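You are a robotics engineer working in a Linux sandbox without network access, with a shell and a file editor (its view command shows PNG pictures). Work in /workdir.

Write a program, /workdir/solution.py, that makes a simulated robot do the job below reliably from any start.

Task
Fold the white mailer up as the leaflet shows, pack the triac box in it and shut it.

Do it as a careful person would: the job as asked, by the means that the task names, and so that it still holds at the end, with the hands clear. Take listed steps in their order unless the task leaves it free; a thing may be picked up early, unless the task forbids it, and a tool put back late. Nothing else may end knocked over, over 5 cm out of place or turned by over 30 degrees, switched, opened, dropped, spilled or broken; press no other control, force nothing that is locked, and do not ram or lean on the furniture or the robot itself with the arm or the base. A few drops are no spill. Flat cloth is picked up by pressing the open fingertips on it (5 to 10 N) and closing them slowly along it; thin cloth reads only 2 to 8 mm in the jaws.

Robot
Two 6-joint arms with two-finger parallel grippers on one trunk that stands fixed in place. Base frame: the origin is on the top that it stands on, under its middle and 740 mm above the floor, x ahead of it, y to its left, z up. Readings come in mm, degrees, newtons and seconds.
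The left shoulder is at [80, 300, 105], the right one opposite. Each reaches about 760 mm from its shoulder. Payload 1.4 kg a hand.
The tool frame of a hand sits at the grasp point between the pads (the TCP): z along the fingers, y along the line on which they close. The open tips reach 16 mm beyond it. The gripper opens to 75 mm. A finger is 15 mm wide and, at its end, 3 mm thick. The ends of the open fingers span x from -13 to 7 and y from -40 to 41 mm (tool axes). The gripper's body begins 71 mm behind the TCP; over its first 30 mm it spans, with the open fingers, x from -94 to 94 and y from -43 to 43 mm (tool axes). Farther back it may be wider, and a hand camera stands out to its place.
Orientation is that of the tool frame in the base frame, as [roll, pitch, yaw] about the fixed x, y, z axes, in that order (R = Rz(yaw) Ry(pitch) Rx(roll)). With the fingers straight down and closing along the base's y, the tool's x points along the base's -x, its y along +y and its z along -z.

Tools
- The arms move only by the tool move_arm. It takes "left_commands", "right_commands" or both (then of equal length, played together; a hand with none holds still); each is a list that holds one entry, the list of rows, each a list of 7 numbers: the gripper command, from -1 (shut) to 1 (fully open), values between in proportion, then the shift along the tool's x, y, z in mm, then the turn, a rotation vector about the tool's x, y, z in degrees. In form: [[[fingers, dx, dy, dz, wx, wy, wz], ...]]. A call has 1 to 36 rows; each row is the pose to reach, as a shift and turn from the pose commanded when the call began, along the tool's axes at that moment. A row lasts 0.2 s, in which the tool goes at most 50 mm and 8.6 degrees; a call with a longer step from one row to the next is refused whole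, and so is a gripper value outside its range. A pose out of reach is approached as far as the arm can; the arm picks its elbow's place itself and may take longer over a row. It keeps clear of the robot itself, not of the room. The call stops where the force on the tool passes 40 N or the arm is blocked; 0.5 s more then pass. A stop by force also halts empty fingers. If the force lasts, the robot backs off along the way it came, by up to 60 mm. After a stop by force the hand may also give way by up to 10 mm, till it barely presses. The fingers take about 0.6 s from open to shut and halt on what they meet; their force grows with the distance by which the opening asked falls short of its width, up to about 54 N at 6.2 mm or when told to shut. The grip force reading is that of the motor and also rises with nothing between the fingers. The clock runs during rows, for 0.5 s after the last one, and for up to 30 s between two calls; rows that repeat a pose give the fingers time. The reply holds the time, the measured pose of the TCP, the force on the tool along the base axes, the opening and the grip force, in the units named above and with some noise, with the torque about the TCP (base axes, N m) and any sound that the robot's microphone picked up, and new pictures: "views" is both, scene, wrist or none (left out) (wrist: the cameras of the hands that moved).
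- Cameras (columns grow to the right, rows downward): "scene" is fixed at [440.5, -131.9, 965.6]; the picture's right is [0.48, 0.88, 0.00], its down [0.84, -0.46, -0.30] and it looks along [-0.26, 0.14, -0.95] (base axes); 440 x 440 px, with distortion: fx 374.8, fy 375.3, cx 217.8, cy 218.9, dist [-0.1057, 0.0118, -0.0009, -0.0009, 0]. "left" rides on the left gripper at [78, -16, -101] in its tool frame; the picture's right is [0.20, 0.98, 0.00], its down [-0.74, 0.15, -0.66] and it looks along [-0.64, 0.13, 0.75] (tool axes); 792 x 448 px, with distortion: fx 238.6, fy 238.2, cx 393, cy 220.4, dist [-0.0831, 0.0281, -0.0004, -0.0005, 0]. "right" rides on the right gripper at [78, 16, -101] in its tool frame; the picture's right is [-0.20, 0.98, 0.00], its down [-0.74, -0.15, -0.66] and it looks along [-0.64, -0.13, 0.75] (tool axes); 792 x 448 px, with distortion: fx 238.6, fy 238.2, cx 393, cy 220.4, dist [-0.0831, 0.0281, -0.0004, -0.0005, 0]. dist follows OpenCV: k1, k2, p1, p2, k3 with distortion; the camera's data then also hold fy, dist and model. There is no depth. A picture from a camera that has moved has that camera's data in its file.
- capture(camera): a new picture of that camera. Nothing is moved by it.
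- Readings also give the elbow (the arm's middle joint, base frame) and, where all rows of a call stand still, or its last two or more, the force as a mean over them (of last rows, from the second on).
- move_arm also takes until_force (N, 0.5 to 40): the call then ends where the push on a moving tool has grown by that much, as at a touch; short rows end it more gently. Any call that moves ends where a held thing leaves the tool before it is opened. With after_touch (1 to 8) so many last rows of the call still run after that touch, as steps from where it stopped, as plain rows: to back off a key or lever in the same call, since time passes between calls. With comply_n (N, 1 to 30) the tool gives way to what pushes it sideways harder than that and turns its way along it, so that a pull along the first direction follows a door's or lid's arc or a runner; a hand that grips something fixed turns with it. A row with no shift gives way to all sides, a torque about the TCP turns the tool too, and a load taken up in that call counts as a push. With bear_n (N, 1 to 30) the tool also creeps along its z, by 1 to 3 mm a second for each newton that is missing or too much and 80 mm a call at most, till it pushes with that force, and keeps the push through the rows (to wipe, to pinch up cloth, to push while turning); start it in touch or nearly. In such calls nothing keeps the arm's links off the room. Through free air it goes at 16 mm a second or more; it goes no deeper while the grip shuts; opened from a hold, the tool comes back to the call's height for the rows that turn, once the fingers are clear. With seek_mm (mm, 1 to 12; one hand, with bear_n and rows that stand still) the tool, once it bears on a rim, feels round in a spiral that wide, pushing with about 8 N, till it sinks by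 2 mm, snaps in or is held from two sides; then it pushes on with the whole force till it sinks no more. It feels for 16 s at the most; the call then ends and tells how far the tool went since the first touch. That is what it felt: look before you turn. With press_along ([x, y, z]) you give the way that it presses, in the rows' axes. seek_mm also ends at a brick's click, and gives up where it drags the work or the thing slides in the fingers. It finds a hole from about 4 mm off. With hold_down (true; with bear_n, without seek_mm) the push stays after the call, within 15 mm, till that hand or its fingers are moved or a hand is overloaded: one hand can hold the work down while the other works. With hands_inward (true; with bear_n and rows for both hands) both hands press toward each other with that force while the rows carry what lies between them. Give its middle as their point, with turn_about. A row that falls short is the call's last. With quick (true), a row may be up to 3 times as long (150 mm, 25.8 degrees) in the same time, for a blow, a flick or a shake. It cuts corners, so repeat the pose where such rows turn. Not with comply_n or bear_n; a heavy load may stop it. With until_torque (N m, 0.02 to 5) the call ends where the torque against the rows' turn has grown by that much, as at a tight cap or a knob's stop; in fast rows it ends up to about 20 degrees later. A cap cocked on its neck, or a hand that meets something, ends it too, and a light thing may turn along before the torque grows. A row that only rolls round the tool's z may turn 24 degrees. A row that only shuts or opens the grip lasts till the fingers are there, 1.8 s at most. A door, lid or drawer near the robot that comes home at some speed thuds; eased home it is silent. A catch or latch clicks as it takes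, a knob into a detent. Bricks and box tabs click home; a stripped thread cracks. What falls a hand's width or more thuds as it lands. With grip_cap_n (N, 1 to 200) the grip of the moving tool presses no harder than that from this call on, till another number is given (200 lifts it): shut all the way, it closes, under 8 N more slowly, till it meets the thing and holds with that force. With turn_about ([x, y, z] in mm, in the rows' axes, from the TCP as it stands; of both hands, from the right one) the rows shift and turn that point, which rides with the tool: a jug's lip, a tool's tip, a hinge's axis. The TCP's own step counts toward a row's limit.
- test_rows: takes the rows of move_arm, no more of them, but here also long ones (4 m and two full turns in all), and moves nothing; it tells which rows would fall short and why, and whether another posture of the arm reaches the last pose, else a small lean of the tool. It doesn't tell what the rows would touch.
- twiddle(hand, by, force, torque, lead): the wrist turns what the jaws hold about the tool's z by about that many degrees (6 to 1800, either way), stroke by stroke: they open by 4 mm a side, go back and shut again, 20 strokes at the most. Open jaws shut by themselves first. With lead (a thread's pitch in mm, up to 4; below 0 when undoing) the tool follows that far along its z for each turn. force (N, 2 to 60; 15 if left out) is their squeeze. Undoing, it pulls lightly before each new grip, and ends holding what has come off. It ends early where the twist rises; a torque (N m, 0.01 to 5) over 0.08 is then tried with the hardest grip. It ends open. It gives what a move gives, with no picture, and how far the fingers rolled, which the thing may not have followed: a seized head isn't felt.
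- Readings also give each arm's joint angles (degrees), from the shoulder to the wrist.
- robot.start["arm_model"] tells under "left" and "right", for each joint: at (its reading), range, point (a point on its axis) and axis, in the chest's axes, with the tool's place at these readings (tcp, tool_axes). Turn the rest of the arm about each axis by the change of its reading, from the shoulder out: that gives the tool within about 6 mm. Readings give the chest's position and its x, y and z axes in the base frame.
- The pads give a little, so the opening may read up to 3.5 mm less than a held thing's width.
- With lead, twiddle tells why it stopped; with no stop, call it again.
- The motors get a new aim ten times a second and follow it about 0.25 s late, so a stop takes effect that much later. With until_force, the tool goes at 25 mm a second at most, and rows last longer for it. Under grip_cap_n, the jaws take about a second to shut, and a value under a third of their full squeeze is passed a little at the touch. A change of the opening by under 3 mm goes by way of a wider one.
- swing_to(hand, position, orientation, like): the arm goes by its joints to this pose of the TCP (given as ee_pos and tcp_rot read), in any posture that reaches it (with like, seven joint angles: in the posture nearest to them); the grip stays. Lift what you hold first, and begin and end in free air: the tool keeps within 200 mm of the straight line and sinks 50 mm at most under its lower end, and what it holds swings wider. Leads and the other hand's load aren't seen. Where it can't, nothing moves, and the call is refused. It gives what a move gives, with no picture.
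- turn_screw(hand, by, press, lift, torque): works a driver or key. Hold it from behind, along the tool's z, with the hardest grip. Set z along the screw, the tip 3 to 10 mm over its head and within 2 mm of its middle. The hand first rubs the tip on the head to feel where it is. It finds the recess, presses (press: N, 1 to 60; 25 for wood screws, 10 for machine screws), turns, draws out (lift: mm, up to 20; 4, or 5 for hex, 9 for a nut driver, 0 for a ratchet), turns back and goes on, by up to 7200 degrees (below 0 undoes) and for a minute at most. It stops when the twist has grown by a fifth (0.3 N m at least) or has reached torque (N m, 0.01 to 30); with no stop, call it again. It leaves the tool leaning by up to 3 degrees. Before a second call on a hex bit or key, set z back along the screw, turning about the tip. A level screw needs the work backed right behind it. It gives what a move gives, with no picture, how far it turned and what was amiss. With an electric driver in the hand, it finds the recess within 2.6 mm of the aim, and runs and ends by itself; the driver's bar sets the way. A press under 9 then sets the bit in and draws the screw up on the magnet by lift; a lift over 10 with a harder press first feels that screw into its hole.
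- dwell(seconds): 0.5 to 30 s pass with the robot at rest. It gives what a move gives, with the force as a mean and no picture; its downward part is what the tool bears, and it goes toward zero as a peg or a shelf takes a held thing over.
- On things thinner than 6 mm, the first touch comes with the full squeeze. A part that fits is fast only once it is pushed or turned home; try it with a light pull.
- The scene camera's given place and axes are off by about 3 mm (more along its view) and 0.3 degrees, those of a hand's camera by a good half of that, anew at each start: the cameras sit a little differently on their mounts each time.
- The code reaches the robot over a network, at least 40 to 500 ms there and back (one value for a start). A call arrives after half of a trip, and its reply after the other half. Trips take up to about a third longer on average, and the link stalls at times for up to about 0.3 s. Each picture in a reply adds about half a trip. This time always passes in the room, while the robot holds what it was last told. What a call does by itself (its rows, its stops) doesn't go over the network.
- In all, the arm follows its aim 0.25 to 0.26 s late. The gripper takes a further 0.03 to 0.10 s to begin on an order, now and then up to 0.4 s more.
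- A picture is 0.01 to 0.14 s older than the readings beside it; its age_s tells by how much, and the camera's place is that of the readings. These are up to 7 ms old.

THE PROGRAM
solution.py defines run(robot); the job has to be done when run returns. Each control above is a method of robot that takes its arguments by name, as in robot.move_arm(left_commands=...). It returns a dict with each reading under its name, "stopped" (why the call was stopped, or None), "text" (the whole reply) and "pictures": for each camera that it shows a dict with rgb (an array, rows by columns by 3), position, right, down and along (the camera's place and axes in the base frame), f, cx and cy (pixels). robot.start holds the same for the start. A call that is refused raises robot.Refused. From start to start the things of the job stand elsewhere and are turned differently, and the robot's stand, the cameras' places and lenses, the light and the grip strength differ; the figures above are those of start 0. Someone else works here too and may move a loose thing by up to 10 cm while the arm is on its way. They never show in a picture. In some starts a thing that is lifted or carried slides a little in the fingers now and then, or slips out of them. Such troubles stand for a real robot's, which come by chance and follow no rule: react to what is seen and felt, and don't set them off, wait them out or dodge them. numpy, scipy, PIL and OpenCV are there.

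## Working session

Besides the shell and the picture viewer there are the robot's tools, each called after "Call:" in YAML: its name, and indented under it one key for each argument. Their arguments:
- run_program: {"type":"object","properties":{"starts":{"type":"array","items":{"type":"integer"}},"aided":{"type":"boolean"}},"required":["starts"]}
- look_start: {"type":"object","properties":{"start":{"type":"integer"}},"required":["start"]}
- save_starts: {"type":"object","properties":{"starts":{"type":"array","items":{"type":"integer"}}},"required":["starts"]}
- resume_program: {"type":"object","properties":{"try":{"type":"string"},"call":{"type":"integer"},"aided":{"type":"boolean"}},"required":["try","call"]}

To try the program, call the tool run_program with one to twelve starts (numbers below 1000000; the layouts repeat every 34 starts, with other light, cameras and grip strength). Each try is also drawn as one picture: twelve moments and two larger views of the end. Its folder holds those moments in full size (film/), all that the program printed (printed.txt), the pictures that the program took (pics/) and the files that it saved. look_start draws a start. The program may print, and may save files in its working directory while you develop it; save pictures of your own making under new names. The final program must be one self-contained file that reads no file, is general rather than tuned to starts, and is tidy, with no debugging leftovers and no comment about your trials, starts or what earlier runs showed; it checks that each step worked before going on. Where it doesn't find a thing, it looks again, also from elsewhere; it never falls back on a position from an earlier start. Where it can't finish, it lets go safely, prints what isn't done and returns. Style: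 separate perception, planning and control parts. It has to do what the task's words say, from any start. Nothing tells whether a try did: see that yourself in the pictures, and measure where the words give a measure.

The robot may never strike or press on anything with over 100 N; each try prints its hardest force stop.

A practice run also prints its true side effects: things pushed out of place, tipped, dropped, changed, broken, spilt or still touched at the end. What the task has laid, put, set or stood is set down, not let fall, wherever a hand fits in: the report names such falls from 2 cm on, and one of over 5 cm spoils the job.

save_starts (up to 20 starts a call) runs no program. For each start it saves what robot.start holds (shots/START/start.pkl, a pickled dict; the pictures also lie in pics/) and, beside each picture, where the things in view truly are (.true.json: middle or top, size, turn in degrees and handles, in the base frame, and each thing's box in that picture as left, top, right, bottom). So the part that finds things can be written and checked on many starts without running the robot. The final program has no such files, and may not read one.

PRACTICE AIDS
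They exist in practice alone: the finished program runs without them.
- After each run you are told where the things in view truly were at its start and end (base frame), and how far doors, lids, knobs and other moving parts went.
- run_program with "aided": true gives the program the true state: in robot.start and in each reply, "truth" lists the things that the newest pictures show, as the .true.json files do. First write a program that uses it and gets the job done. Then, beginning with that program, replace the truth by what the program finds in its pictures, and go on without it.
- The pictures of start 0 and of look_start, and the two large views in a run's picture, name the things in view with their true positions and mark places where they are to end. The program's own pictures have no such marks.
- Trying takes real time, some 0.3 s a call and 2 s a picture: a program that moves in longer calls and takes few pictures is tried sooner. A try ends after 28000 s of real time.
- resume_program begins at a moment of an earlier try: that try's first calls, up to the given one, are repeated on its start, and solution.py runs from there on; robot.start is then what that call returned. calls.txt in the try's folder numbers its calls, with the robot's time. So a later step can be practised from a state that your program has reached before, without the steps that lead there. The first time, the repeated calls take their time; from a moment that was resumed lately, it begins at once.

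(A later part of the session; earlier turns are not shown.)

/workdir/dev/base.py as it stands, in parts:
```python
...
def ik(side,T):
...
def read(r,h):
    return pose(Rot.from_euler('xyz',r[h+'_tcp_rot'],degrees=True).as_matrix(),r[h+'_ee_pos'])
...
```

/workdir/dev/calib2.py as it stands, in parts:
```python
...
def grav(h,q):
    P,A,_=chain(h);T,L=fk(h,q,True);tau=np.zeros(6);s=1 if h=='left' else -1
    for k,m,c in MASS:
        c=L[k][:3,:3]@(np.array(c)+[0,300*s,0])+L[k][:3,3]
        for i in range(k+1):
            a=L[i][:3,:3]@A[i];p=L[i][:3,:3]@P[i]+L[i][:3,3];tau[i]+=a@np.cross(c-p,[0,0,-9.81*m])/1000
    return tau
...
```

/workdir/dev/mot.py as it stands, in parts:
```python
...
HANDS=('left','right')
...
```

```bash
cd /workdir; cat dev/geo.py dev/dry.py dev/calib2.py dev/snaps.py dev/show.py dev/lay.py dev/hist.py o; ls runs; ls shots/0 shots/0/pics; cat shots/0/pics/*scene*.true.json | head -c 3000
```

```text
from base import *
from model import PANELS,panel_poses,inside
from scipy.spatial import ConvexHull,cKDTree
from functools import lru_cache
def box(x,y,z): return np.array([[a,b,c] for a in x for b in y for c in z],float)
def cyl(a,b,r,n=10):
    a=np.array(a,float);b=np.array(b,float);z=unit(b-a);x=unit(np.cross(z,[.3,.5,.8]));y=np.cross(z,x);t=np.arange(n)*2*np.pi/n
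    c=r*(np.outer(np.cos(t),x)+np.outer(np.sin(t),y));return np.r_[a+c,b+c]
def surf(V,st=4):
    H=ConvexHull(V);out=[]
    for f in H.simplices:
        a,b,c=V[f];n=int(max(np.linalg.norm(b-a),np.linalg.norm(c-a),np.linalg.norm(c-b))/st)+1
        u,v=np.meshgrid(np.arange(n+1),np.arange(n+1));m=u+v<=n
        out.append(a+np.outer(u[m]/n,b-a)+np.outer(v[m]/n,c-a))
    P=np.concatenate(out);return P[np.unique(np.round(P/st*1.3),axis=0,return_index=True)[1]]
SEC=[(0,-7,2.3),(21,-25,6),(41,-42,11.5),(52,-58,17),(61,-93,22),(70,-93,25)]
@lru_cache(None)
def hand_parts(h,w):
    P=[]
    for sg in (1,-1):
        for A,B in zip(SEC,SEC[1:]):
            P.append(('tip' if A[0]<20 else 'fing',np.concatenate([box([x,6.5],[sg*w/2,sg*(w/2+t)],[16-d]) for d,x,t in (A,B)])))
    P.append(('body',box([-94,10],[-43,43],[-51,-80])));P.append(('body',cyl([-44,0,-80],[-44,0,-195],33)))
    cy=16 if h=='right' else -16
    P.append(('cam',cyl([74,cy,-97],[98,cy*1.3,-125],20)));P.append(('cam',cyl([-15,0,-125],[90,cy,-122],7)))
    return P,[(n,surf(V,3 if n=='tip' else 6)) for n,V in P]
def tf(T,P): return P@T[:3,:3].T+T[:3,3]
def arm_parts(h,T):
    q=ik(h,T)
    if np.isnan(q).any(): return []
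    P,A,_=chain(h);_,L=fk(h,q,True);J=[tf(L[i],P[i]) for i in range(6)]
    return [('arm',cyl(J[0]*[1,1,0],J[1],45)),('arm',cyl(J[1],J[2],38)),('arm',cyl(J[2],J[3],35)),('arm',cyl(J[3],J[4],33))]
POST=[cyl([0,0,0],[0,0,35],50),cyl([0,0,35],[0,0,75],35),cyl([0,0,75],[-170,0,700],20)]
def panel_dist(n,Tn,P):
    Q=tf(inv(Tn),P);poly=np.array(PANELS[n][3],float);dz=abs(Q[:,2]-1.5)-1.5
    k=np.where(dz<40)[0]
    if not len(k): return 40
    Q=Q[k];dz=dz[k];a=poly;e=np.roll(poly,-1,0)-a;d=Q[:,None,:2]-a
    u=np.clip((d*e).sum(2)/(e*e).sum(1),0,1);dx=np.linalg.norm(d-u[...,None]*e,axis=2).min(1)*np.where(inside(poly,Q[:,:2]),-1,1)
    return np.where(dx>0,np.hypot(dx,np.maximum(dz,0)),dz).min()
def cloud(h,T,w): return [(n,tf(T,P)) for n,P in hand_parts(h,round(w))[1]]
def report(Ts,ws,M=None,ang=None,lim=8):
    out=[];C={}
    for h,T in Ts.items():
        q=ik(h,T);m=margin(h,T)
        if m<8: out.append('%s.lim%s'%(h[0],np.round(q)))
        c=cloud(h,T,ws[h]);C[h]=np.concatenate([P for n,P in c]+[surf(V,15) for n,V in arm_parts(h,T)])
        for kind in ('fing','body','cam'):
            P=np.concatenate([P for n,P in c if n==kind]);on=P[P[:,0]<352]
            if len(on) and on[:,2].min()<lim: out.append('%s.%s-table %d'%(h[0],kind,on[:,2].min()))
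        cam=tf(T,np.array([85,0,-110.]));d=np.linalg.norm(cam-[70,300 if h=='left' else -300,np.clip(cam[2],0,130)])
        if d<110: out.append('%s.cam-shoulder %d'%(h[0],d))
        d=POSTT.query(C[h])[0].min()
        if d<20: out.append('%s-post %d'%(h[0],d))
        if M is not None:
            PP=panel_poses(ang)
            for kind in ('tip','fing','body','cam'):
                P=np.concatenate([P for n,P in c if n==kind])
                s=' '.join('%s%+d'%(n,round(d)) for n in PANELS for d in [panel_dist(n,M@PP[n],P)] if d<(3 if kind=='tip' else lim) )
                if s: out.append('%s.%s[%s]'%(h[0],kind,s))
    if len(C)==2:
        d=cKDTree(C['left']).query(C['right'],distance_upper_bound=30)[0].min()
        if d<25: out.append('HANDS %d'%d)
    return ' '.join(out)
POSTT=cKDTree(np.concatenate([surf(V,8) for V in POST]))
def draw(Ts,ws,M,ang,az=200,el=30,scale=1.3,size=(520,420),centre=None,extra=()):
    z=-np.array([np.cos(np.radians(el))*np.cos(np.radians(az)),np.cos(np.radians(el))*np.sin(np.radians(az)),np.sin(np.radians(el))])
    x=unit(np.cross(z,[0,0,1.]));V=np.c_[x,np.cross(z,x),z];c=M[:3,3]+[0,0,70] if centre is None else centre
    W,H=size;img=np.full((H,W,3),(170,130,90),np.uint8);zb=np.full((H,W),1e9)
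    def tri(P,col):
        Q=(P-c)@V;uv=Q[:,:2]*scale+[W/2,H/2];n=np.cross(Q[1]-Q[0],Q[2]-Q[0])
        if abs(n[2])<1e-6: return
        lo=np.clip(np.floor(uv.min(0)),0,[W,H]).astype(int);hi=np.clip(np.ceil(uv.max(0))+1,0,[W,H]).astype(int)
        if (hi<=lo).any(): return
        m=np.zeros((hi[1]-lo[1],hi[0]-lo[0]),np.uint8);cv2.fillPoly(m,[np.round((uv-lo)*16).astype(np.int32)],1,shift=4)
        yy,xx=np.nonzero(m);yy+=lo[1];xx+=lo[0]
        d=np.clip(Q[0,2]-(n[0]*(xx-uv[0,0])+n[1]*(yy-uv[0,1]))/scale/n[2],Q[:,2].min(),Q[:,2].max());k=d<zb[yy,xx]
        zb[yy[k],xx[k]]=d[k];img[yy[k],xx[k]]=np.array(col)*(0.45+0.55*abs(unit(n)@unit([.4,.6,.7])))
    def solid(P,col):
        for f in ConvexHull(P).simplices: tri(P[f],col)
    PP=panel_poses(ang)
    for i,n in enumerate(PANELS):
        p=np.array(PANELS[n][3],float);solid(tf(M@PP[n],np.r_[np.c_[p,0*p[:,0]],np.c_[p,0*p[:,0]+3]]),(255-25*(i%3),255-15*(i%4),255))
    for h,T in Ts.items():
        col=(90,200,90) if h=='left' else (90,90,230)
        for n,P in hand_parts(h,round(ws[h]))[0]: solid(tf(T,P),col)
        for n,P in arm_parts(h,T)[2:]: solid(P,np.array(col)*.7)
    for P in extra: solid(P,(60,60,60))
    return img
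import sys,os,runpy,json; sys.path.insert(0,'/workdir/dev')
from mot import *
class Dry:
    dry=True
    class Refused(Exception): pass
    def __init__(s,n):
        s.start=pickle.load(open(f'/workdir/shots/{n}/start.pkl','rb'));s.start['truth']=json.load(open(f'/workdir/shots/{n}/pics/000_scene.true.json'))['things']
        s.T={h:read(s.start,h) for h in HANDS};s.n=0
    def rep(s):
        r=dict(s.start);s.n+=1
        for h in HANDS: r[h+'_ee_pos']=s.T[h][:3,3];r[h+'_tcp_rot']=Rot.from_matrix(s.T[h][:3,:3]).as_euler('xyz',degrees=True)
        return r
    def move_arm(s,**k):
        for h in HANDS:
            if h+'_commands' in k:
                rows=np.array(k[h+'_commands'][0]);s.T[h]=s.T[h]@pose(rotv(rows[-1,4:]),rows[-1,1:4])
        return s.rep()
    def swing_to(s,hand,position,orientation,like=None):
        s.T[hand]=pose(Rot.from_euler('xyz',orientation,degrees=True).as_matrix(),position);return s.rep()
    def capture(s,camera): return s.rep()
    def dwell(s,seconds): return s.rep()
os.chdir('/tmp');runpy.run_path('/workdir/solution.py')['run'](Dry(int(sys.argv[1])))
import re
last=None
for l in open('/tmp/out.txt'):
    if not re.search('fing|body|cam|HANDS|lim|LIMIT|post',l): continue
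    l=re.sub(r' [lr]\.tip\[[^]]*\]','',l.strip());k=re.sub(r'[-+.\d ]','',l.split(']',1)[-1])
    if k!=last: print(l[:170])
    last=k
import sys; sys.path.insert(0,'/workdir/dev')
from mot import *
from model import *
from scipy.optimize import least_squares
np.set_printoptions(precision=2)
out=pickle.load(open('/workdir/dev/calib1.pkl','rb'))
MASS=[(1,1.47,[80,0,240]),(2,0.98,[200,0,420]),(3,0.47,[385,0,440]),(4,0.40,[410,0,429]),(5,0.7,[480,0,425])]
def grav(h,q):
    P,A,_=chain(h);T,L=fk(h,q,True);tau=np.zeros(6);s=1 if h=='left' else -1
    for k,m,c in MASS:
        c=L[k][:3,:3]@(np.array(c)+[0,300*s,0])+L[k][:3,3]
        for i in range(k+1):
            a=L[i][:3,:3]@A[i];p=L[i][:3,:3]@P[i]+L[i][:3,3];tau[i]+=a@np.cross(c-p,[0,0,-9.81*m])/1000
    return tau
if __name__=='__main__':
 for d,(M,L) in out.items():
  for hand in HANDS:
    D=[]
    for h,r,c,T,ok,res in L:
        if h!=hand or ok.sum()<105: continue
        T,ok,res,uv=fit_flat(c,T,False)
        q=ik(h,read(r,h));D.append((q,inv(read(r,h))@campose(c),M@T,grav(h,q)))
    pickle.dump(D,open(f'/workdir/dev/cal_{d}_{hand}.pkl','wb'))
    for mode in ('off','off+sag','off+sag+bl'):
        def f(x):
            R=[]
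            for q,C,T,g in D:
                dq=x[:6].copy()
                if 'sag' in mode: dq+=x[12:18]*g
                if 'bl' in mode: dq+=x[18:24]*np.tanh(g/0.05)
                Tp=fk(hand,q+dq)@nudge(C,x[6:12])
                a=Tp@inv(C);b=T@inv(C)
                R.append(np.r_[a[:3,3]-b[:3,3],3*Rot.from_matrix(a[:3,:3]@b[:3,:3].T).as_rotvec(degrees=True)])
            return np.r_[np.ravel(R),x[:6]*.05,x[6:9]*.3,x[9:12]*2,x[12:]*.1]
        s=least_squares(f,np.zeros(24),loss='soft_l1');R=f(s.x)[:len(D)*6].reshape(-1,6)
        print(d,hand,mode,len(D),'rms',np.sqrt((R**2).mean(0))/[1,1,1,3,3,3]);print('    ',s.x[:6],s.x[6:12],s.x[12:18] if 'sag' in mode else '',s.x[18:] if 'bl' in mode else '')
import sys,glob,pickle; sys.path.insert(0,'/workdir/dev')
from geo import *
d='/tmp' if sys.argv[1]=='dry' else sorted(glob.glob('/workdir/runs/*'),key=lambda p:int(p.split('/')[-1].split('_')[0]))[-1]
S=pickle.load(open(d+'/snaps.pkl','rb'))
if len(sys.argv)>2: S=eval('S['+sys.argv[2]+']') if ':' in sys.argv[2] else [S[int(i)] for i in sys.argv[2].split(',')]
ims=[]
for tag,Ts,ws,M,ang,views in S:
    for v in views:
        im=draw(Ts,ws,M,ang,*v,size=(440,340),scale=1.05);cv2.putText(im,tag,(5,20),0,0.7,(0,0,0),2);ims.append(im)
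n=min(3,len(ims))
while len(ims)%n: ims.append(ims[0]*0)
cv2.imwrite('/workdir/v/a.png',np.vstack([np.hstack(ims[i:i+n]) for i in range(0,len(ims),n)]))
import sys,glob,os,cv2,numpy as np
if os.path.exists('/workdir/v/a.png'): os.remove('/workdir/v/a.png')
d=sorted(glob.glob('/workdir/runs/*'),key=lambda p:int(p.split('/')[-1].split('_')[0]))[-1] if len(sys.argv)<2 or sys.argv[1]=='-' else glob.glob('/workdir/runs/'+sys.argv[1]+'*')[0]
f=[x for x in sorted(glob.glob(d+'/pics/*.png')) if '000_' not in x]
if len(sys.argv)>3: f=sorted(glob.glob(d+'/'+sys.argv[3]+'*.png'))
if len(sys.argv)>2: f=eval('f['+sys.argv[2]+']') if ':' in sys.argv[2] else [f[int(i)] for i in sys.argv[2].split(',')]
ims=[]
for x in f:
    im=cv2.imread(x)
    if 'scene' in x: im=cv2.copyMakeBorder(im,4,4,176,176,0)
    elif len(sys.argv)<4: im=im[::-1,::-1].copy()
    cv2.putText(im,x.split('/')[-1][:-4],(5,25),0,0.9,(0,0,255),2);ims.append(im)
n=2 if len(ims)<=4 else 3
if n==3: ims=[cv2.resize(i,None,fx=2/3,fy=2/3,interpolation=cv2.INTER_AREA) for i in ims]
while len(ims)%n: ims.append(ims[0]*0)
cv2.imwrite('/workdir/v/a.png',np.vstack([np.hstack(ims[i:i+n]) for i in range(0,len(ims),n)]))
import json,glob
for s in range(34):
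    T={}
    for f in glob.glob(f'/workdir/shots/{s}/pics/*.true.json'):
        for t in json.load(open(f))['things']: T[t['name']]=t
    m=T.get('white mailer');b=T.get('triac box')
    print(s,m and (m['centre'][:2],m['yaw']),b and (b['centre'][:2],b['yaw']),end=' | ' if s%2==0 else '\n')
import sys,glob,pickle
d=sorted(glob.glob('/workdir/runs/*'),key=lambda p:int(p.split('/')[-1].split('_')[0]))[-1]
L=pickle.load(open(d+'/log.pkl','rb'));last=None
for i in range(int(sys.argv[1]),len(L)):
    t=[round(L[i][2].get(k,0),1) for k in sys.argv[2:]]
    if t!=last: print('#%d'%(i+1),*t,end='; ')
    last=t
#!/bin/bash
d=$(ls -d /workdir/runs/* | sort -V | tail -1); date +%T; cat $d/out.txt; grep -A12 Traceback $d/printed.txt | tail -5
grep -h -B8 'out of reach' $d/replies.txt | grep -E '^#|out of reach' | cut -c1-170 | head
003_start31
004_start31
005_start0
006_start0
007_start0
008_start0
008_start33
009_start33
010_start33
011_start33
012_start33
013_start33
014_start33
015_start33
016_start33
017_start33
018_start33
019_start33
020_start33
021_start33
022_start33
023_start33
024_start33
025_start33
026_start33
027_start33
028_start33
029_start33
030_start33
031_start33
032_start33
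033_start33
034_start33
035_start33
036_start33
037_start33
038_start33
039_start33
040_start33
041_start33
shots/0:
pics
start.pkl

shots/0/pics:
000_left.json
000_left.png
000_left.true.json
000_right.json
000_right.png
000_right.true.json
000_scene.json
000_scene.png
000_scene.true.json
{"time_s": 0.0, "things": [{"name": "white mailer", "centre": [207.0, -106.0, 2.0], "size": [176.0, 103.0, 3.0], "yaw": 72.0, "tilt": 0, "foot_top_z": [0.0, 3.0], "box": [149, 225, 221, 275]}, {"name": "triac box", "centre": [95.0, 148.0, 14.0], "size": [100.0, 52.0, 28.0], "yaw": -159.0, "tilt": 0, "foot_top_z": [0.0, 28.0], "box": [227, 151, 267, 189]}, {"name": "white mailer inside", "top": [203.0, -105.0, 3.0], "size": [132.0, 76.0], "yaw": 72.0}, {"name": "white mailer left front ear", "centre": [243.0, -231.0, 2.0], "handles": [[234.0, -246.0, 2.0]], "moves": "turns", "axis": [-0.95, 0.32, 0.0], "pivot": [252.0, -211.0, 2.0], "now": -0.0, "shut_open": [90.0, 0.0], "box": [138, 276, 158, 293]}, {"name": "white mailer front wall", "centre": [278.0, -130.0, 2.0], "moves": "turns", "axis": [-0.32, -0.95, 0.0], "pivot": [256.0, -122.0, 2.0], "now": 0.0, "shut_open": [90.0, 0.0], "box": [155, 263, 224, 294]}, {"name": "white mailer left outer wall", "centre": [171.0, -213.0, 2.0], "moves": "turns", "axis": [-0.95, 0.32, 0.0], "pivot": [179.0, -190.0, 2.0], "now": -0.0, "shut_open": [90.0, 0.0], "box": [131, 236, 155, 279]}, {"name": "white mailer left wall top", "centre": [162.0, -239.0, 2.0], "moves": "turns", "axis": [-0.95, 0.32, 0.0], "pivot": [164.0, -235.0, 2.0], "now": -0.0, "shut_open": [90.0, 0.0], "box": [128, 241, 136, 278]}, {"name": "white mailer left inner wall", "centre": [154.0, -264.0, 2.0], "handles": [[149.0, -279.0, 2.0]], "moves": "turns", "axis": [-0.95, 0.32, 0.0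], "pivot": [161.0, -242.0, 2.0], "now": 0.0, "shut_open": [90.0, 0.0], "box": [112, 242, 133, 280]}, {"name": "white mailer right inner wall", "centre": [259.0, 52.0, 2.0], "handles": [[264.0, 67.0, 2.0]], "moves": "turns", "axis": [0.95, -0.32, 0.0], "pivot": [252.0, 30.0, 2.0], "now": 0.0, "shut_open": [90.0, 0.0], "box": [235, 221, 259, 258]}, {"name": "white mailer right front ear", "centre": [311.0, -28.0, 2.0], "handles": [[313.0, -10.0, 2.0]], "moves": "turns", "axis": [0.95, -0.32, 0.0], "pivot": [306.0, -50.0, 2.0], "now": -0.0, "shut_open": [90.0, 0.0], "box": [220, 261, 241, 281]}, {"name": "white mailer right wall top", "centre": [251.0, 27.0, 2.0], "moves": "turns", "axis": [0.95, -0.32, 0.0], "pivot": [250.0, 23.0, 2.0], "now": 0.0, "shut_open": [90.0, 0.0], "box": [233, 222, 242, 259]}, {"name": "white mailer left back ear", "centre": [103.0, -184.0, 2.0], "handles": [[101.0, -202.0, 2.0]], "moves": "turns", "axis": [-0.95, 0.32, 0.0], "pivot": [108.0, -162.0, 2.0], "now": 0.0, "shut_open": [90.0, 0.0], "box": [131, 221, 150, 238]}, {"name": "white mailer right outer wall", "centre": [242.0, 1.0, 2.0], "moves": "turns", "axis": [0.95, -0.32, 0.0], "pivot": [235.0, -22.0, 2.0], "now": -0.0, "shut_open": [90.0, 0.0], "box": [214, 222, 241, 263]}, {"name": "white mailer back wall", "centre": [135.0, -82.0, 2.0], "moves": "turns", "axis": [0.32, 0.95, 0.0], "pivot": [158.0, -90.0, 2.0], "now": -0.0, "shut_open": [90.0, 0.0], "box": [147, 208, 213, 237]},
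```

View /workdir/start0/pics/000_scene.png

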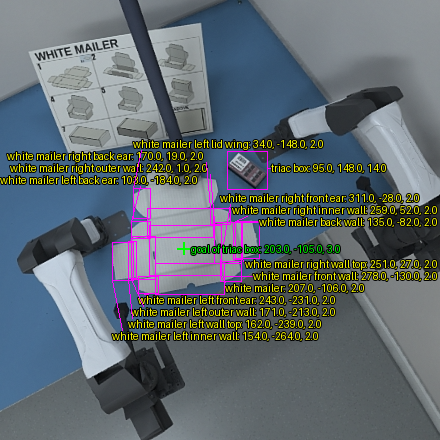

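```bash
cd /workdir; python dev/lay.py; python - <<'E'
import cv2,numpy as np
ims=[cv2.resize(cv2.imread(f'shots/{s}/pics/000_scene.png'),(330,330),interpolation=cv2.INTER_AREA) for s in range(20)]
for s,i in enumerate(ims): cv2.putText(i,str(s),(5,25),0,.9,(0,0,255),2)
cv2.imwrite('v/a.png',np.vstack([np.hstack(ims[i:i+5]) for i in range(0,20,5)]))
E
```

```text
0 ([207.0, -106.0], 72.0) ([95.0, 148.0], -159.0) | 1 ([215.0, 161.0], 55.0) ([156.0, 513.0], -122.0)
2 ([152.0, 56.0], 67.0) ([199.0, 411.0], 50.0) | 3 ([229.0, -225.0], 88.0) ([169.0, 102.0], -85.0)
4 ([194.0, -152.0], 98.0) ([185.0, 144.0], 69.0) | 5 ([218.0, -74.0], 109.0) ([217.0, 225.0], 59.0)
6 ([160.0, 140.0], 98.0) ([127.0, 575.0], -125.0) | 7 ([177.0, -171.0], 86.0) ([195.0, 229.0], 8.0)
8 ([178.0, 26.0], 120.0) ([205.0, 367.0], -175.0) | 9 ([154.0, 21.0], 85.0) ([44.0, 480.0], -67.0)
10 ([151.0, 47.0], 124.0) ([151.0, 426.0], -93.0) | 11 ([182.0, 118.0], 106.0) ([71.0, 448.0], 177.0)
12 ([182.0, -173.0], 98.0) ([217.0, 145.0], 67.0) | 13 ([211.0, -150.0], 70.0) ([227.0, 112.0], 137.0)
14 ([168.0, -106.0], 96.0) ([261.0, 170.0], 82.0) | 15 ([137.0, -108.0], 95.0) ([47.0, 114.0], 25.0)
16 ([189.0, 11.0], 95.0) ([200.0, 419.0], 99.0) | 17 ([148.0, -144.0], 89.0) ([250.0, 208.0], 39.0)
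18 ([206.0, -170.0], 90.0) ([184.0, 138.0], 169.0) | 19 ([241.0, -129.0], 87.0) ([219.0, 129.0], 5.0)
20 ([163.0, -56.0], 61.0) ([251.0, 311.0], -96.0) | 21 ([150.0, -69.0], 121.0) ([184.0, 211.0], 126.0)
22 ([212.0, -150.0], 83.0) ([294.0, 259.0], 34.0) | 23 ([207.0, -138.0], 116.0) ([145.0, 111.0], -137.0)
24 ([208.0, 210.0], 75.0) ([127.0, 531.0], -2.0) | 25 ([212.0, -89.0], 93.0) ([67.0, 138.0], -176.0)
26 ([197.0, -137.0], 107.0) ([71.0, 124.0], 27.0) | 27 ([253.0, -52.0], 101.0) ([200.0, 189.0], -160.0)
28 ([115.0, 99.0], 91.0) ([161.0, 436.0], -159.0) | 29 ([150.0, 73.0], 81.0) ([200.0, 400.0], 149.0)
30 ([205.0, -178.0], 101.0) ([189.0, 181.0], 1.0) | 31 ([150.0, 70.0], -64.0) ([190.0, -247.0], 129.0)
32 ([225.0, -141.0], 108.0) ([188.0, 196.0], 81.0) | 33 ([252.0, -7.0], 89.0) ([228.0, 252.0], -118.0)
```

View /workdir/v/a.png

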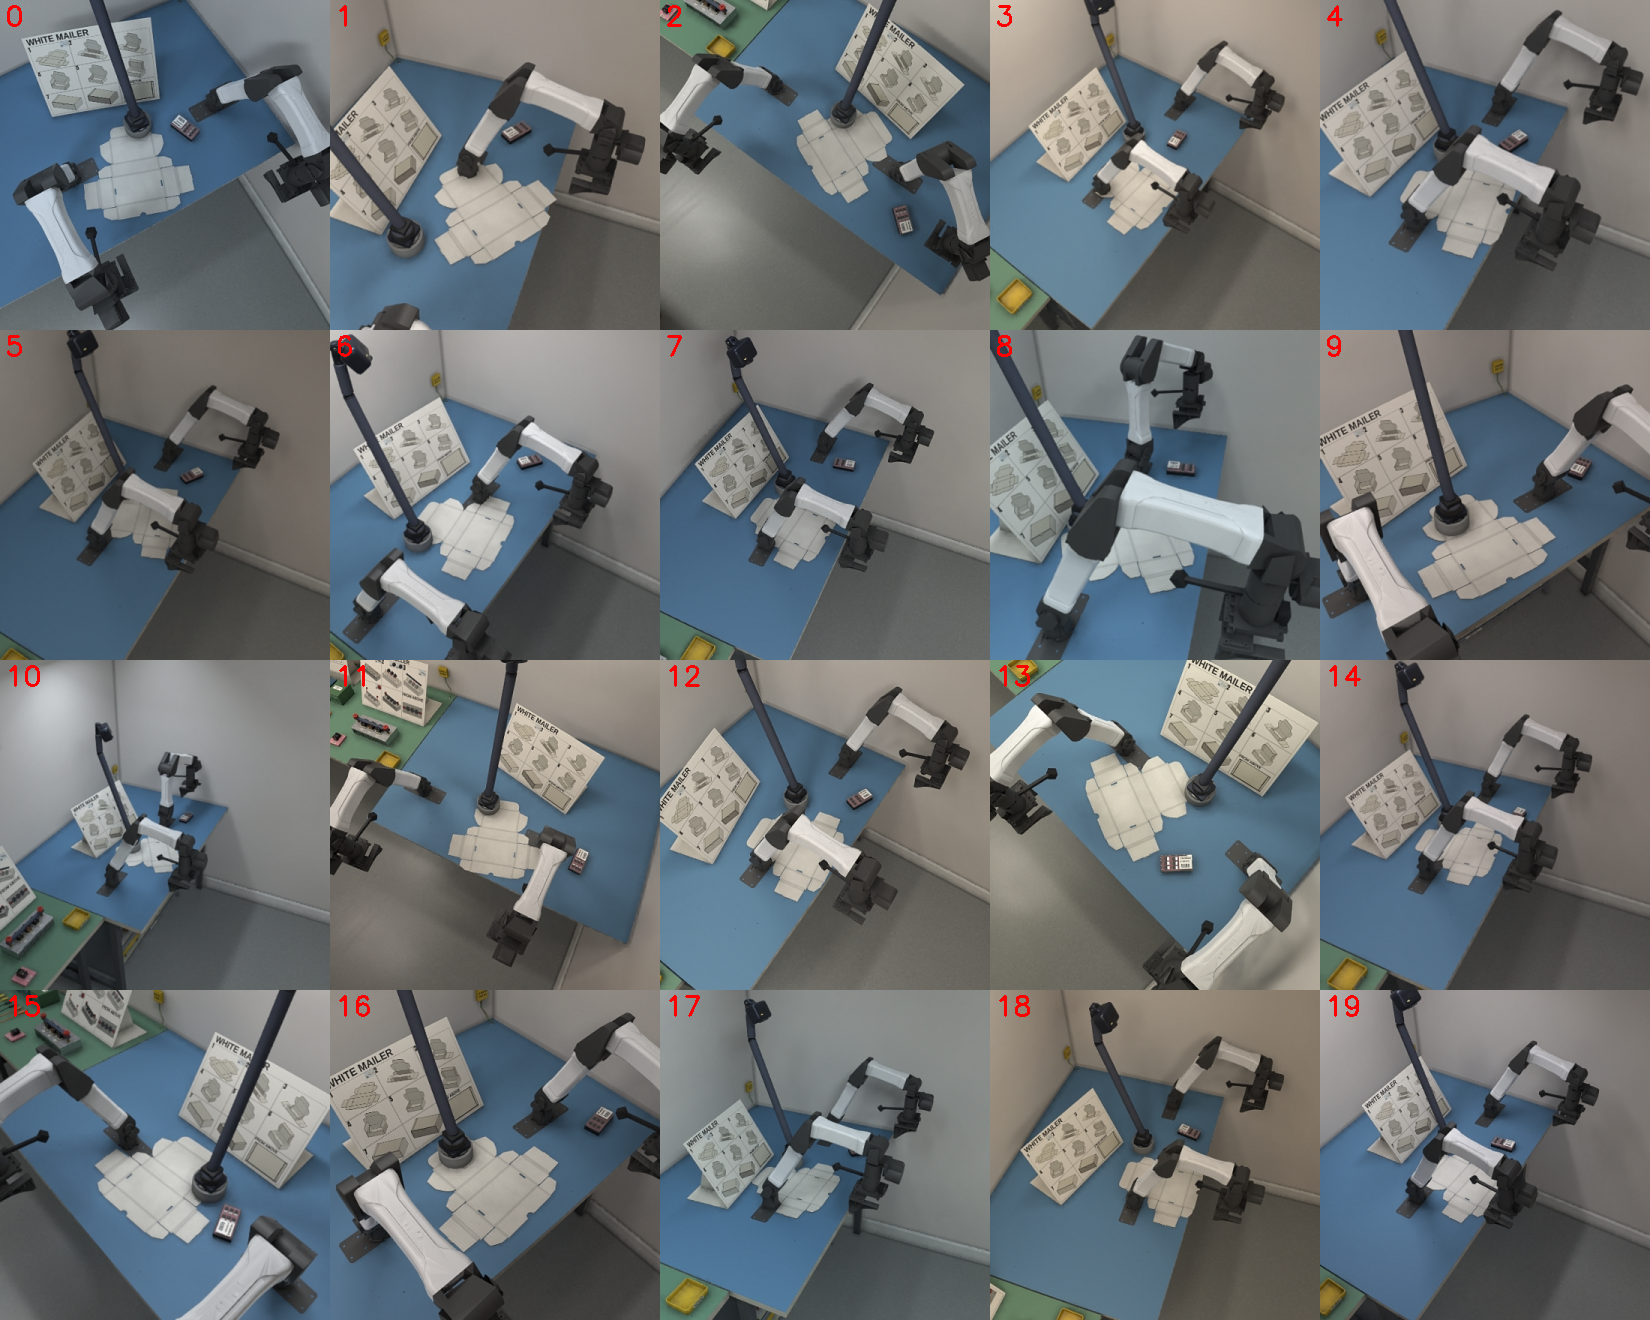

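```bash
cd /workdir; python dev/calib2.py; python - <<'E'
import sys; sys.path.insert(0,'dev')
from mot import *
for d in ('008_start0','008_start33'):
    L=pickle.load(open(f'runs/{d}/log.pkl','rb'));print(d,len(L),type(L[0]),len(L[0]))
E
ls runs/036_start33 runs/041_start33/ runs/035_start33; tail -5 runs/041_start33/calls.txt; tail -12 runs/041_start33/replies.txt
```

```text
008_start33 left off 17 rms [0.86 0.62 0.97 0.22 0.22 0.16]
     [ 0.17  0.13 -0.06  0.72  2.03  0.33] [ 0.93 -0.88  0.64  0.03  0.14  0.05]  
008_start33 left off+sag 17 rms [0.79 0.55 0.83 0.24 0.16 0.16]
     [0.19 0.38 0.68 0.82 2.06 0.37] [ 0.94 -1.28  1.14  0.07  0.14  0.05] [ 0.   -0.04 -0.18  0.7   0.54 -2.74] 
008_start33 left off+sag+bl 17 rms [0.79 0.52 0.84 0.24 0.15 0.16]
     [0.2  0.28 0.49 0.79 2.06 0.37] [ 0.99 -1.26  1.13  0.09  0.14  0.05] [-0.   -0.04 -0.16  0.28  0.58 -0.04] [-0.    0.07  0.12  0.13  0.01 -0.47]
008_start33 right off 15 rms [1.43 1.97 1.16 0.62 0.44 0.28]
     [-2.25  0.61 -0.03  1.87 -1.55 -1.66] [ 0.84 -2.26  2.12 -0.18 -0.12 -0.16]  
008_start33 right off+sag 15 rms [1.44 1.51 0.83 0.62 0.36 0.24]
     [-2.18  1.16  2.19  1.96 -1.54 -1.58] [ 1.14 -2.89  2.5  -0.26 -0.11 -0.18] [-0.   -0.09 -0.49  1.5  -0.64 -7.02] 
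008_start33 right off+sag+bl 15 rms [1.2  1.5  0.8  0.66 0.36 0.2 ]
     [-2.23  1.03  1.67  1.93 -1.47 -1.63] [ 1.13 -2.66  2.42 -0.28 -0.12 -0.18] [ 0.   -0.11 -0.47  1.36  0.9  -0.09] [ 0.    0.26  0.41  0.04 -0.46 -1.16]
008_start0 left off 19 rms [1.49 1.81 1.62 0.42 0.25 0.21]
     [-1.88  2.23 -1.96  3.33  0.07 -6.01] [-2.43 -1.89  1.86  0.16  0.12  0.26]  
008_start0 left off+sag 19 rms [1.28 1.55 1.19 0.49 0.19 0.21]
     [-1.9   3.08 -3.71  3.54  0.08 -6.  ] [-2.67 -2.44  2.75  0.23  0.15  0.31] [ 0.   -0.09  0.26  1.03  0.58 -2.11] 
008_start0 left off+sag+bl 19 rms [1.19 1.55 1.17 0.47 0.22 0.21]
     [-1.91  2.41 -2.77  3.46  0.03 -6.  ] [-2.54 -2.43  2.68  0.27  0.18  0.34] [-0.   -0.08  0.23  0.18  1.15 -0.08] [-0.    0.6  -0.69  0.26 -0.13 -0.39]
008_start0 right off 18 rms [3.58 2.61 2.87 0.61 0.79 0.26]
     [ 2.98 -1.92  2.29 -4.24  0.55  5.12] [0.21 6.83 2.18 0.22 0.29 0.25]  
008_start0 right off+sag 18 rms [3.56 2.37 1.26 0.8  0.84 0.22]
     [ 2.94 -3.11  3.39 -3.69  0.51  5.07] [0.11 5.59 3.65 0.44 0.33 0.3 ] [-0.    0.26 -0.29  1.04  1.07 -6.87] 
008_start0 right off+sag+bl 18 rms [3.57 2.23 1.16 0.85 0.82 0.22]
     [ 2.94 -3.18  2.78 -3.71  0.53  5.09] [0.15 5.55 3.44 0.47 0.34 0.3 ] [-0.    0.26 -0.3   0.82 -0.25 -0.09] [ 0.    0.05  0.69  0.15  0.31 -1.17]
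008_start0 135 <class 'tuple'> 2
008_start33 135 <class 'tuple'> 2
runs/035_start33:
calls.txt
film
film.png
fit120.png
fit126.png
fit130.png
fit133.png
fit140.png
fit147.png
fit182.png
log.pkl
out.txt
pics
printed.txt
replies.txt
snaps.pkl
solution.py

runs/036_start33:
calls.txt
film
film.png
fit190.png
fit194.png
fit207.png
fit211.png
fit224.png
fit234.png
log.pkl
out.txt
pics
printed.txt
replies.txt
snaps.pkl
solution.py

runs/041_start33/:
calls.txt
film
film.png
fit234.png
fit239.png
fit247.png
log.pkl
out.txt
pics
printed.txt
replies.txt
snaps.pkl
solution.py
255 606.3 s move_arm
256 608.5 s move_arm
257 619.3 s dwell
258 622.7 s move_arm
259 628.5 s dwell
left_elbow: [15.6, 316.9, 361.5]
right_ee_pos: [203.4, 61.2, 101.6]
right_tcp_rot: [-178.1, 41.5, -87.2]
right_force: [0.0, 0.1, -1.5]
right_torque: [-0.01, -0.02, 0.0]
right_grip_width: 44.1
right_grasp_force: 0.0
right_joint angles: [63.5, 1.1, 0.0, 115.3, 25.1, 72.8, -22.6]
right_elbow: [72.2, -275.4, 366.5]
right joints allow a turn about the tool's z of: [140.0, -90.0]
chest position: [0.1, -0.0, 105.1]
chest axes: [[1.0, 0.0, 0.0001], [0.0, 1.0, 0.0001], [-0.0001, -0.0001, 1.0]]
```

```bash
cd /workdir; python - <<'E'
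import cv2,numpy as np,glob
f=[]
for r in ('032','033','034','035','036','037','041'): f+=sorted(glob.glob(f'runs/{r}*/fit*.png'))
print(f)
seen={}
for x in f: seen[x[-7:]]=x
f=sorted(seen.values(),key=lambda x:x[-7:])
f=f[::max(1,len(f)//12)][:12]
ims=[]
for x in f:
    im=cv2.imread(x);cv2.putText(im,x[5:8]+x[-7:-4],(5,25),0,.9,(0,0,255),2);ims.append(cv2.resize(im,None,fx=2/3,fy=2/3,interpolation=cv2.INTER_AREA))
while len(ims)%3: ims.append(ims[0]*0)
cv2.imwrite('v/a.png',np.vstack([np.hstack(ims[i:i+3]) for i in range(0,len(ims),3)]))
E
```

```text
['runs/032_start33/fit019.png', 'runs/032_start33/fit023.png', 'runs/032_start33/fit041.png', 'runs/032_start33/fit046.png', 'runs/032_start33/fit066.png', 'runs/032_start33/fit070.png', 'runs/032_start33/fit076.png', 'runs/032_start33/fit083.png', 'runs/032_start33/fit093.png', 'runs/033_start33/fit124.png', 'runs/033_start33/fit130.png', 'runs/033_start33/fit134.png', 'runs/033_start33/fit137.png', 'runs/033_start33/fit144.png', 'runs/033_start33/fit151.png', 'runs/033_start33/fit191.png', 'runs/034_start33/fit092.png', 'runs/034_start33/fit094.png', 'runs/034_start33/fit126.png', 'runs/034_start33/fit130.png', 'runs/034_start33/fit133.png', 'runs/034_start33/fit140.png', 'runs/034_start33/fit147.png', 'runs/035_start33/fit120.png', 'runs/035_start33/fit126.png', 'runs/035_start33/fit130.png', 'runs/035_start33/fit133.png', 'runs/035_start33/fit140.png', 'runs/035_start33/fit147.png', 'runs/035_start33/fit182.png', 'runs/036_start33/fit190.png', 'runs/036_start33/fit194.png', 'runs/036_start33/fit207.png', 'runs/036_start33/fit211.png', 'runs/036_start33/fit224.png', 'runs/036_start33/fit234.png', 'runs/037_start33/fit190.png', 'runs/037_start33/fit194.png', 'runs/037_start33/fit207.png', 'runs/037_start33/fit211.png',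 'runs/037_start33/fit224.png', 'runs/037_start33/fit234.png', 'runs/041_start33/fit234.png', 'runs/041_start33/fit239.png', 'runs/041_start33/fit247.png']
```

View /workdir/v/a.png

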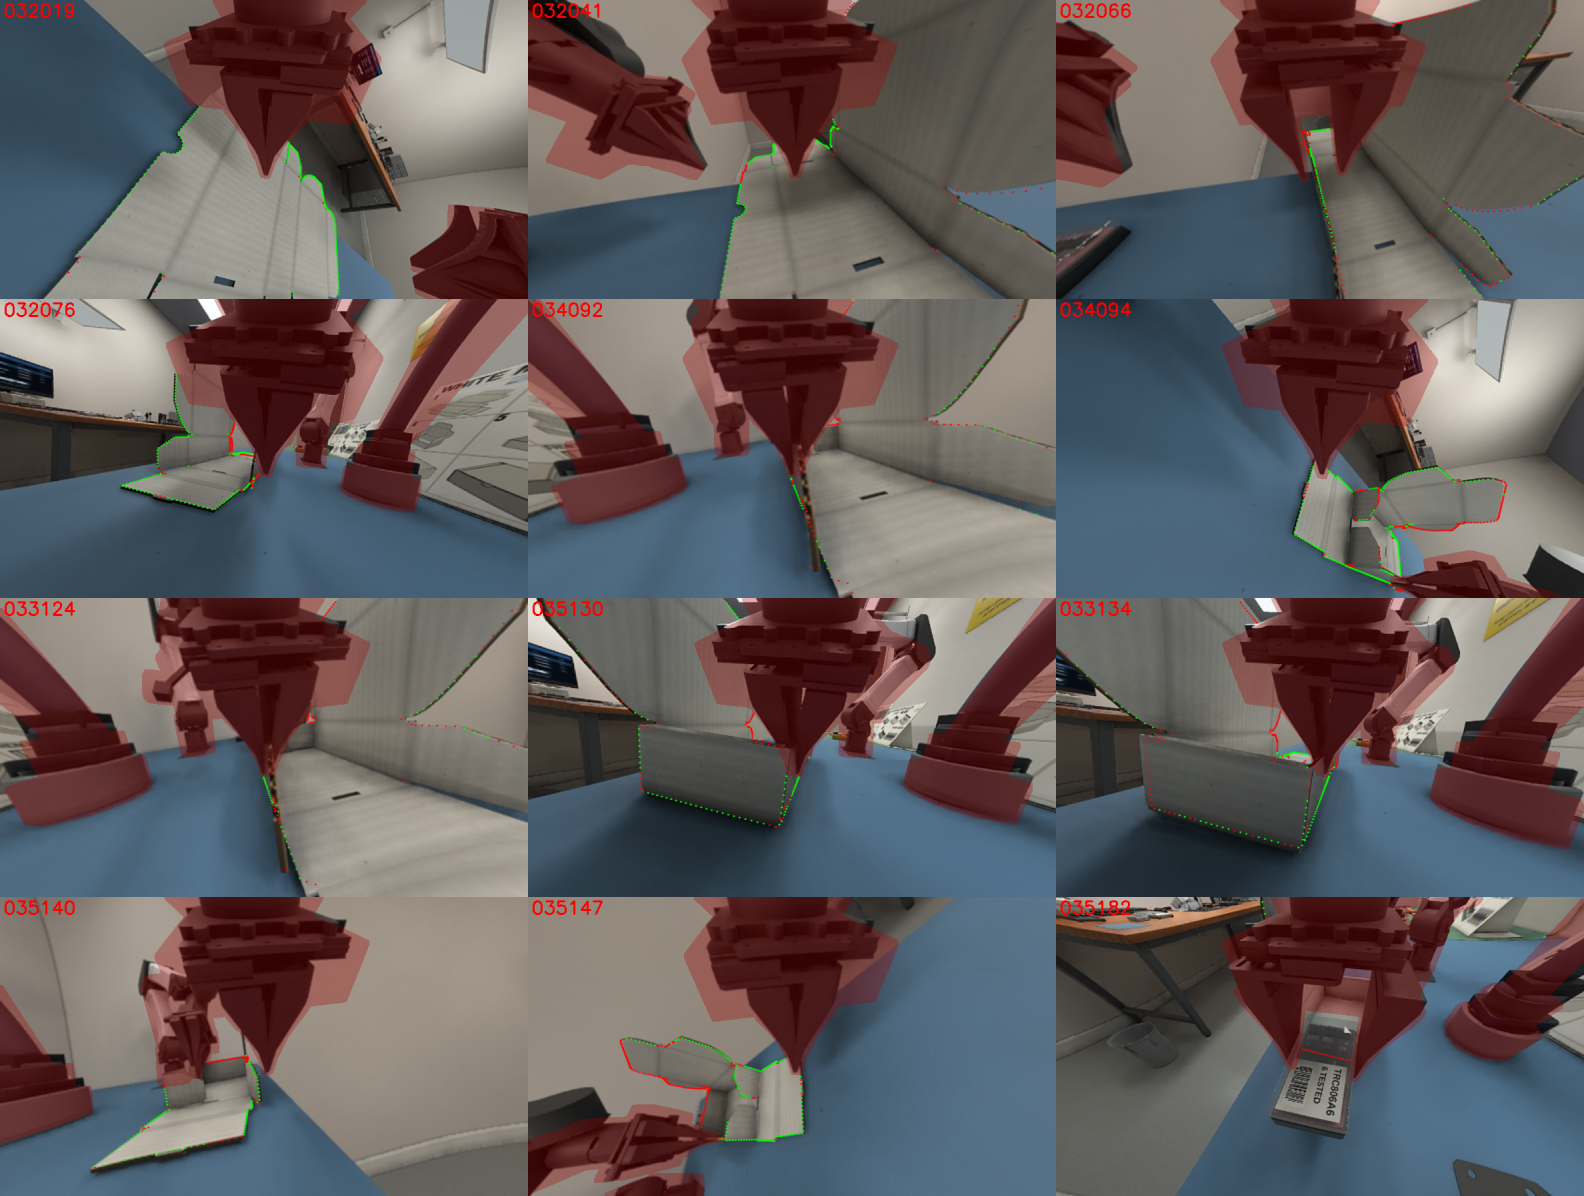

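```bash
cd /workdir; python - <<'E'
import sys; sys.path.insert(0,'dev')
from mot import *
from calib2 import grav
np.set_printoptions(precision=2)
for d in ('008_start0','008_start33'):
    L=pickle.load(open(f'runs/{d}/log.pkl','rb'))
    for h in HANDS:
        E=[];X=[];D=[];G=[];prev=None
        for c,r in L:
            q=ik(h,c[h])
            if prev is not None and abs(q-prev).max()>3 and not r['stopped']:
                E.append(ik(h,read(r,h))-q);X.append(read(r,h)[:3,3]-c[h][:3,3]);D.append(np.sign(q-prev)*(abs(q-prev)>1));G.append(grav(h,q))
            prev=q
        E=np.array(E);X=np.array(X);D=np.array(D);G=np.array(G)
        print(d,h,len(E),'joint mean',E.mean(0),'sd',E.std(0),'dir',(E*D).sum(0)/abs(D).sum(0),'xyz',X.mean(0),X.std(0))
E
head -30 runs/041_start33/replies.txt | cut -c1-200; cat runs/035_start33/out.txt | head -70 | cut -c1-150
```

```text
008_start0 left 64 joint mean [-0.02  0.04  0.06 -0.07  0.04  0.05] sd [0.14 0.4  0.41 0.56 0.15 0.14] dir [-0.07 -0.39 -0.28 -0.38 -0.07 -0.06] xyz [ 0.21  0.07 -0.47] [1.   1.3  2.51]
008_start0 right 64 joint mean [ 0.01 -0.12  0.01  0.1  -0.02 -0.02] sd [0.23 0.52 0.64 1.03 0.33 0.36] dir [-0.14 -0.26 -0.27 -0.19 -0.19  0.02] xyz [-0.44 -0.19  0.22] [1.13 1.63 3.51]
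008_start33 left 67 joint mean [ 0.06 -0.04  0.07 -0.06  0.07 -0.02] sd [0.15 0.39 0.4  0.35 0.27 0.16] dir [-0.09 -0.31 -0.23 -0.27 -0.26 -0.1 ] xyz [-0.14  0.08 -0.17] [1.01 0.92 2.1 ]
008_start33 right 66 joint mean [-0.02 -0.18 -0.14  0.32  0.01  0.05] sd [0.17 0.65 0.82 1.39 0.3  0.22] dir [-0.06 -0.29 -0.26 -0.23 -0.24 -0.12] xyz [ 0.03 -0.29  1.18] [0.89 0.99 6.23]
#233 clock: 570.2
left_ee_pos: [236.0, 147.6, 101.6]
left_tcp_rot: [-140.0, 4.5, -175.6]
left_force: [-1.1, -0.6, -0.3]
left_torque: [-0.01, 0.0, -0.03]
left_grip_width: 0.0
left_grasp_force: 36.4
left_joint angles: [12.1, -18.2, 0.0, 134.1, 46.6, 53.2, 20.8]
left_elbow: [-3.9, 312.6, 356.1]
right_ee_pos: [280.6, -61.3, 203.6]
right_tcp_rot: [-119.2, 32.4, -52.1]
right_force: [0.2, 1.2, 0.0]
right_torque: [-0.02, -0.02, -0.04]
right_grip_width: 24.5
right_grasp_force: 0.1
right_joint angles: [52.7, -36.7, 0.0, 138.3, 12.8, 88.3, -54.7]
right_elbow: [-21.6, -411.1, 315.9]
left joints allow a turn about the tool's z of: [150.0, -100.0]
chest position: [0.1, -0.0, 105.1]
chest axes: [[1.0, 0.0, 0.0], [0.0, 1.0, 0.0], [0.0, 0.0, 1.0]]
#235 clock: 572.7
left_ee_pos: [239.8, 123.4, 76.6]
left_tcp_rot: [-139.2, 4.3, -175.4]
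left_force: [-0.1, 0.5, 0.6]
left_torque: [-0.03, -0.03, 0.03]
left_grip_width: 0.0
left_grasp_force: 36.9
left_joint angles: [17.7, -15.2, 0.0, 138.8, 34.6, 54.3, 27.8]
left_elbow: [12.2, 314.8, 360.8]
right_ee_pos: [280.5, -61.4, 203.5]
look right 41 91 [-1.   3.9  1.3]
start #120 M0,0,0°t0| F91 B86 lfe89 rfe-9 lbe89 rbe-13 lo89 lt82 li97  
rel #124 r[149 -52 97] e[-1 1 -3] F[1 -1 -2] w18 M-3,-4,-1°t0|  
look left 203 300 [-0.1 -2.7  2. ]
take #128 l[41 -51 27] e[1 1 1] F[0 -1 0] w2 M0,1,0°t0|  
carry #129 l[41 -53 26] e[1 -1 0] F[0 -1 1] w2 M2,-2,0°t0|  
look left 76 137 [ 1.5 -2.2 -0.3]
look right 85 153 [-4.2 -1.7  2.9]
a90 #135 r[89 -15 24] e[-1 -4 0] F[2 -2 -1] w0 M0,0,0°t1| rfe91  
a146 #136 r[54 -29 24] e[0 -4 1] F[1 1 0] w0 M0,0,0°t1| rfe157  
dwell #137 r[54 -29 24] e[-1 -4 1] F[1 1 0] w0 M0,0,0°t1|  
free #138 r[151 -1 69] e[1 -1 -1] F[0 -1 -2] w0 M0,0,0°t1| rfe94  
look right 89 181 [ 0.8 -4.4 -1.6]
a90 #142 r[87 11 27] e[-2 -3 1] F[2 0 0] w0 M0,0,0°t0| rbe91  
a146 #143 r[54 28 26] e[0 1 1] F[1 -1 0] w0 M0,0,0°t0| rbe143  
dwell #144 r[54 28 27] e[0 2 1] F[0 0 -1] w0 M0,0,0°t0|  
free #145 r[149 1 71] e[-1 1 1] F[-1 0 1] w0 M0,0,0°t0| rbe86  
look right 138 287 [-7.5 -5.2 -0.1]
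raised#148 l[43 -54 35] e[3 -2 -3] F[-1 -1 -2] w2 M-1,-1,0°t3|  
under #149 r[175 1 6] e[1 1 -1] F[2 0 0] w0 M-5,-2,1°t2| ro3  
down #152 r[175 1 13] e[1 1 -3] F[2 0 -1] w0 l[45 -56 25] e[5 -4 -1] F[4 -1 11] w2 M-3,-1,1°t0| ro9 rt6 ri5  
a62 #158 r[53 -9 73] e[-2 -2 3] F[0 2 3] w56 M0,0,0°t0| rbe92 ro91 rt52 ri12  
a84 #159 r[52 -9 51] e[2 -2 -5] F[0 1 2] w53 M0,0,0°t0| rbe90 rt89  
a106 #160 r[53 -8 40] e[2 -1 -1] F[1 -1 4] w46 M0,0,0°t0| ro88 rt98 ri22  
a123 #161 r[56 -8 31] e[2 -1 -2] F[1 0 3] w37 M0,0,0°t0| ri39  
a139 #162 r[59 -7 28] e[-1 0 2] F[-1 1 3] w31 M0,0,0°t0| rfe91 ri46  
a153 #163 r[62 -8 24] e[-4 -1 2] F[-2 1 0] w28 M0,0,0°t0| rfe89 ri56  
pinch #164 r[79 -6 26] e[-3 1 5] F[0 -1 3] w19 M0,0,0°t0| rfe91 ro90 rt78 ri88  
rock #165 r[81 -5 25] e[-3 2 3] F[-3 -2 4] w10 M1,0,0°t0| rt70 ri108  
level #166 r[82 -6 24] e[-2 1 2] F[1 -1 1] w9 M1,0,0°t0| rt75 ri105  
push #167 r[82 -9 21] e[-3 -2 3] F[1 -2 18] w9 M1,0,0°t0| rfe89 rt81 ri100   heard: click
open #169 r[82 -6 24] e[-3 1 6] F[1 -1 0] w26 M1,0,0°t0|  
free #170 r[91 -24 78] e[1 1 -2] F[0 0 -1] w26 M1,0,0°t0|  
rel #175 l[150 -53 99] e[0 0 -1] F[-1 0 0] w17 M3,1,0°t0|  
look left 3 23 [-0.3 -1.7  0.2]
down #184 l[1 -6 12] e[1 -3 1] F[-3 1 3] w51 M0,0,0°t0|  
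packed#186 l[128 -21 79] e[-2 -1 -1] F[-1 1 1] w63 M0,0,0°t0|  
end #187 M0,0,0°t0|  
```

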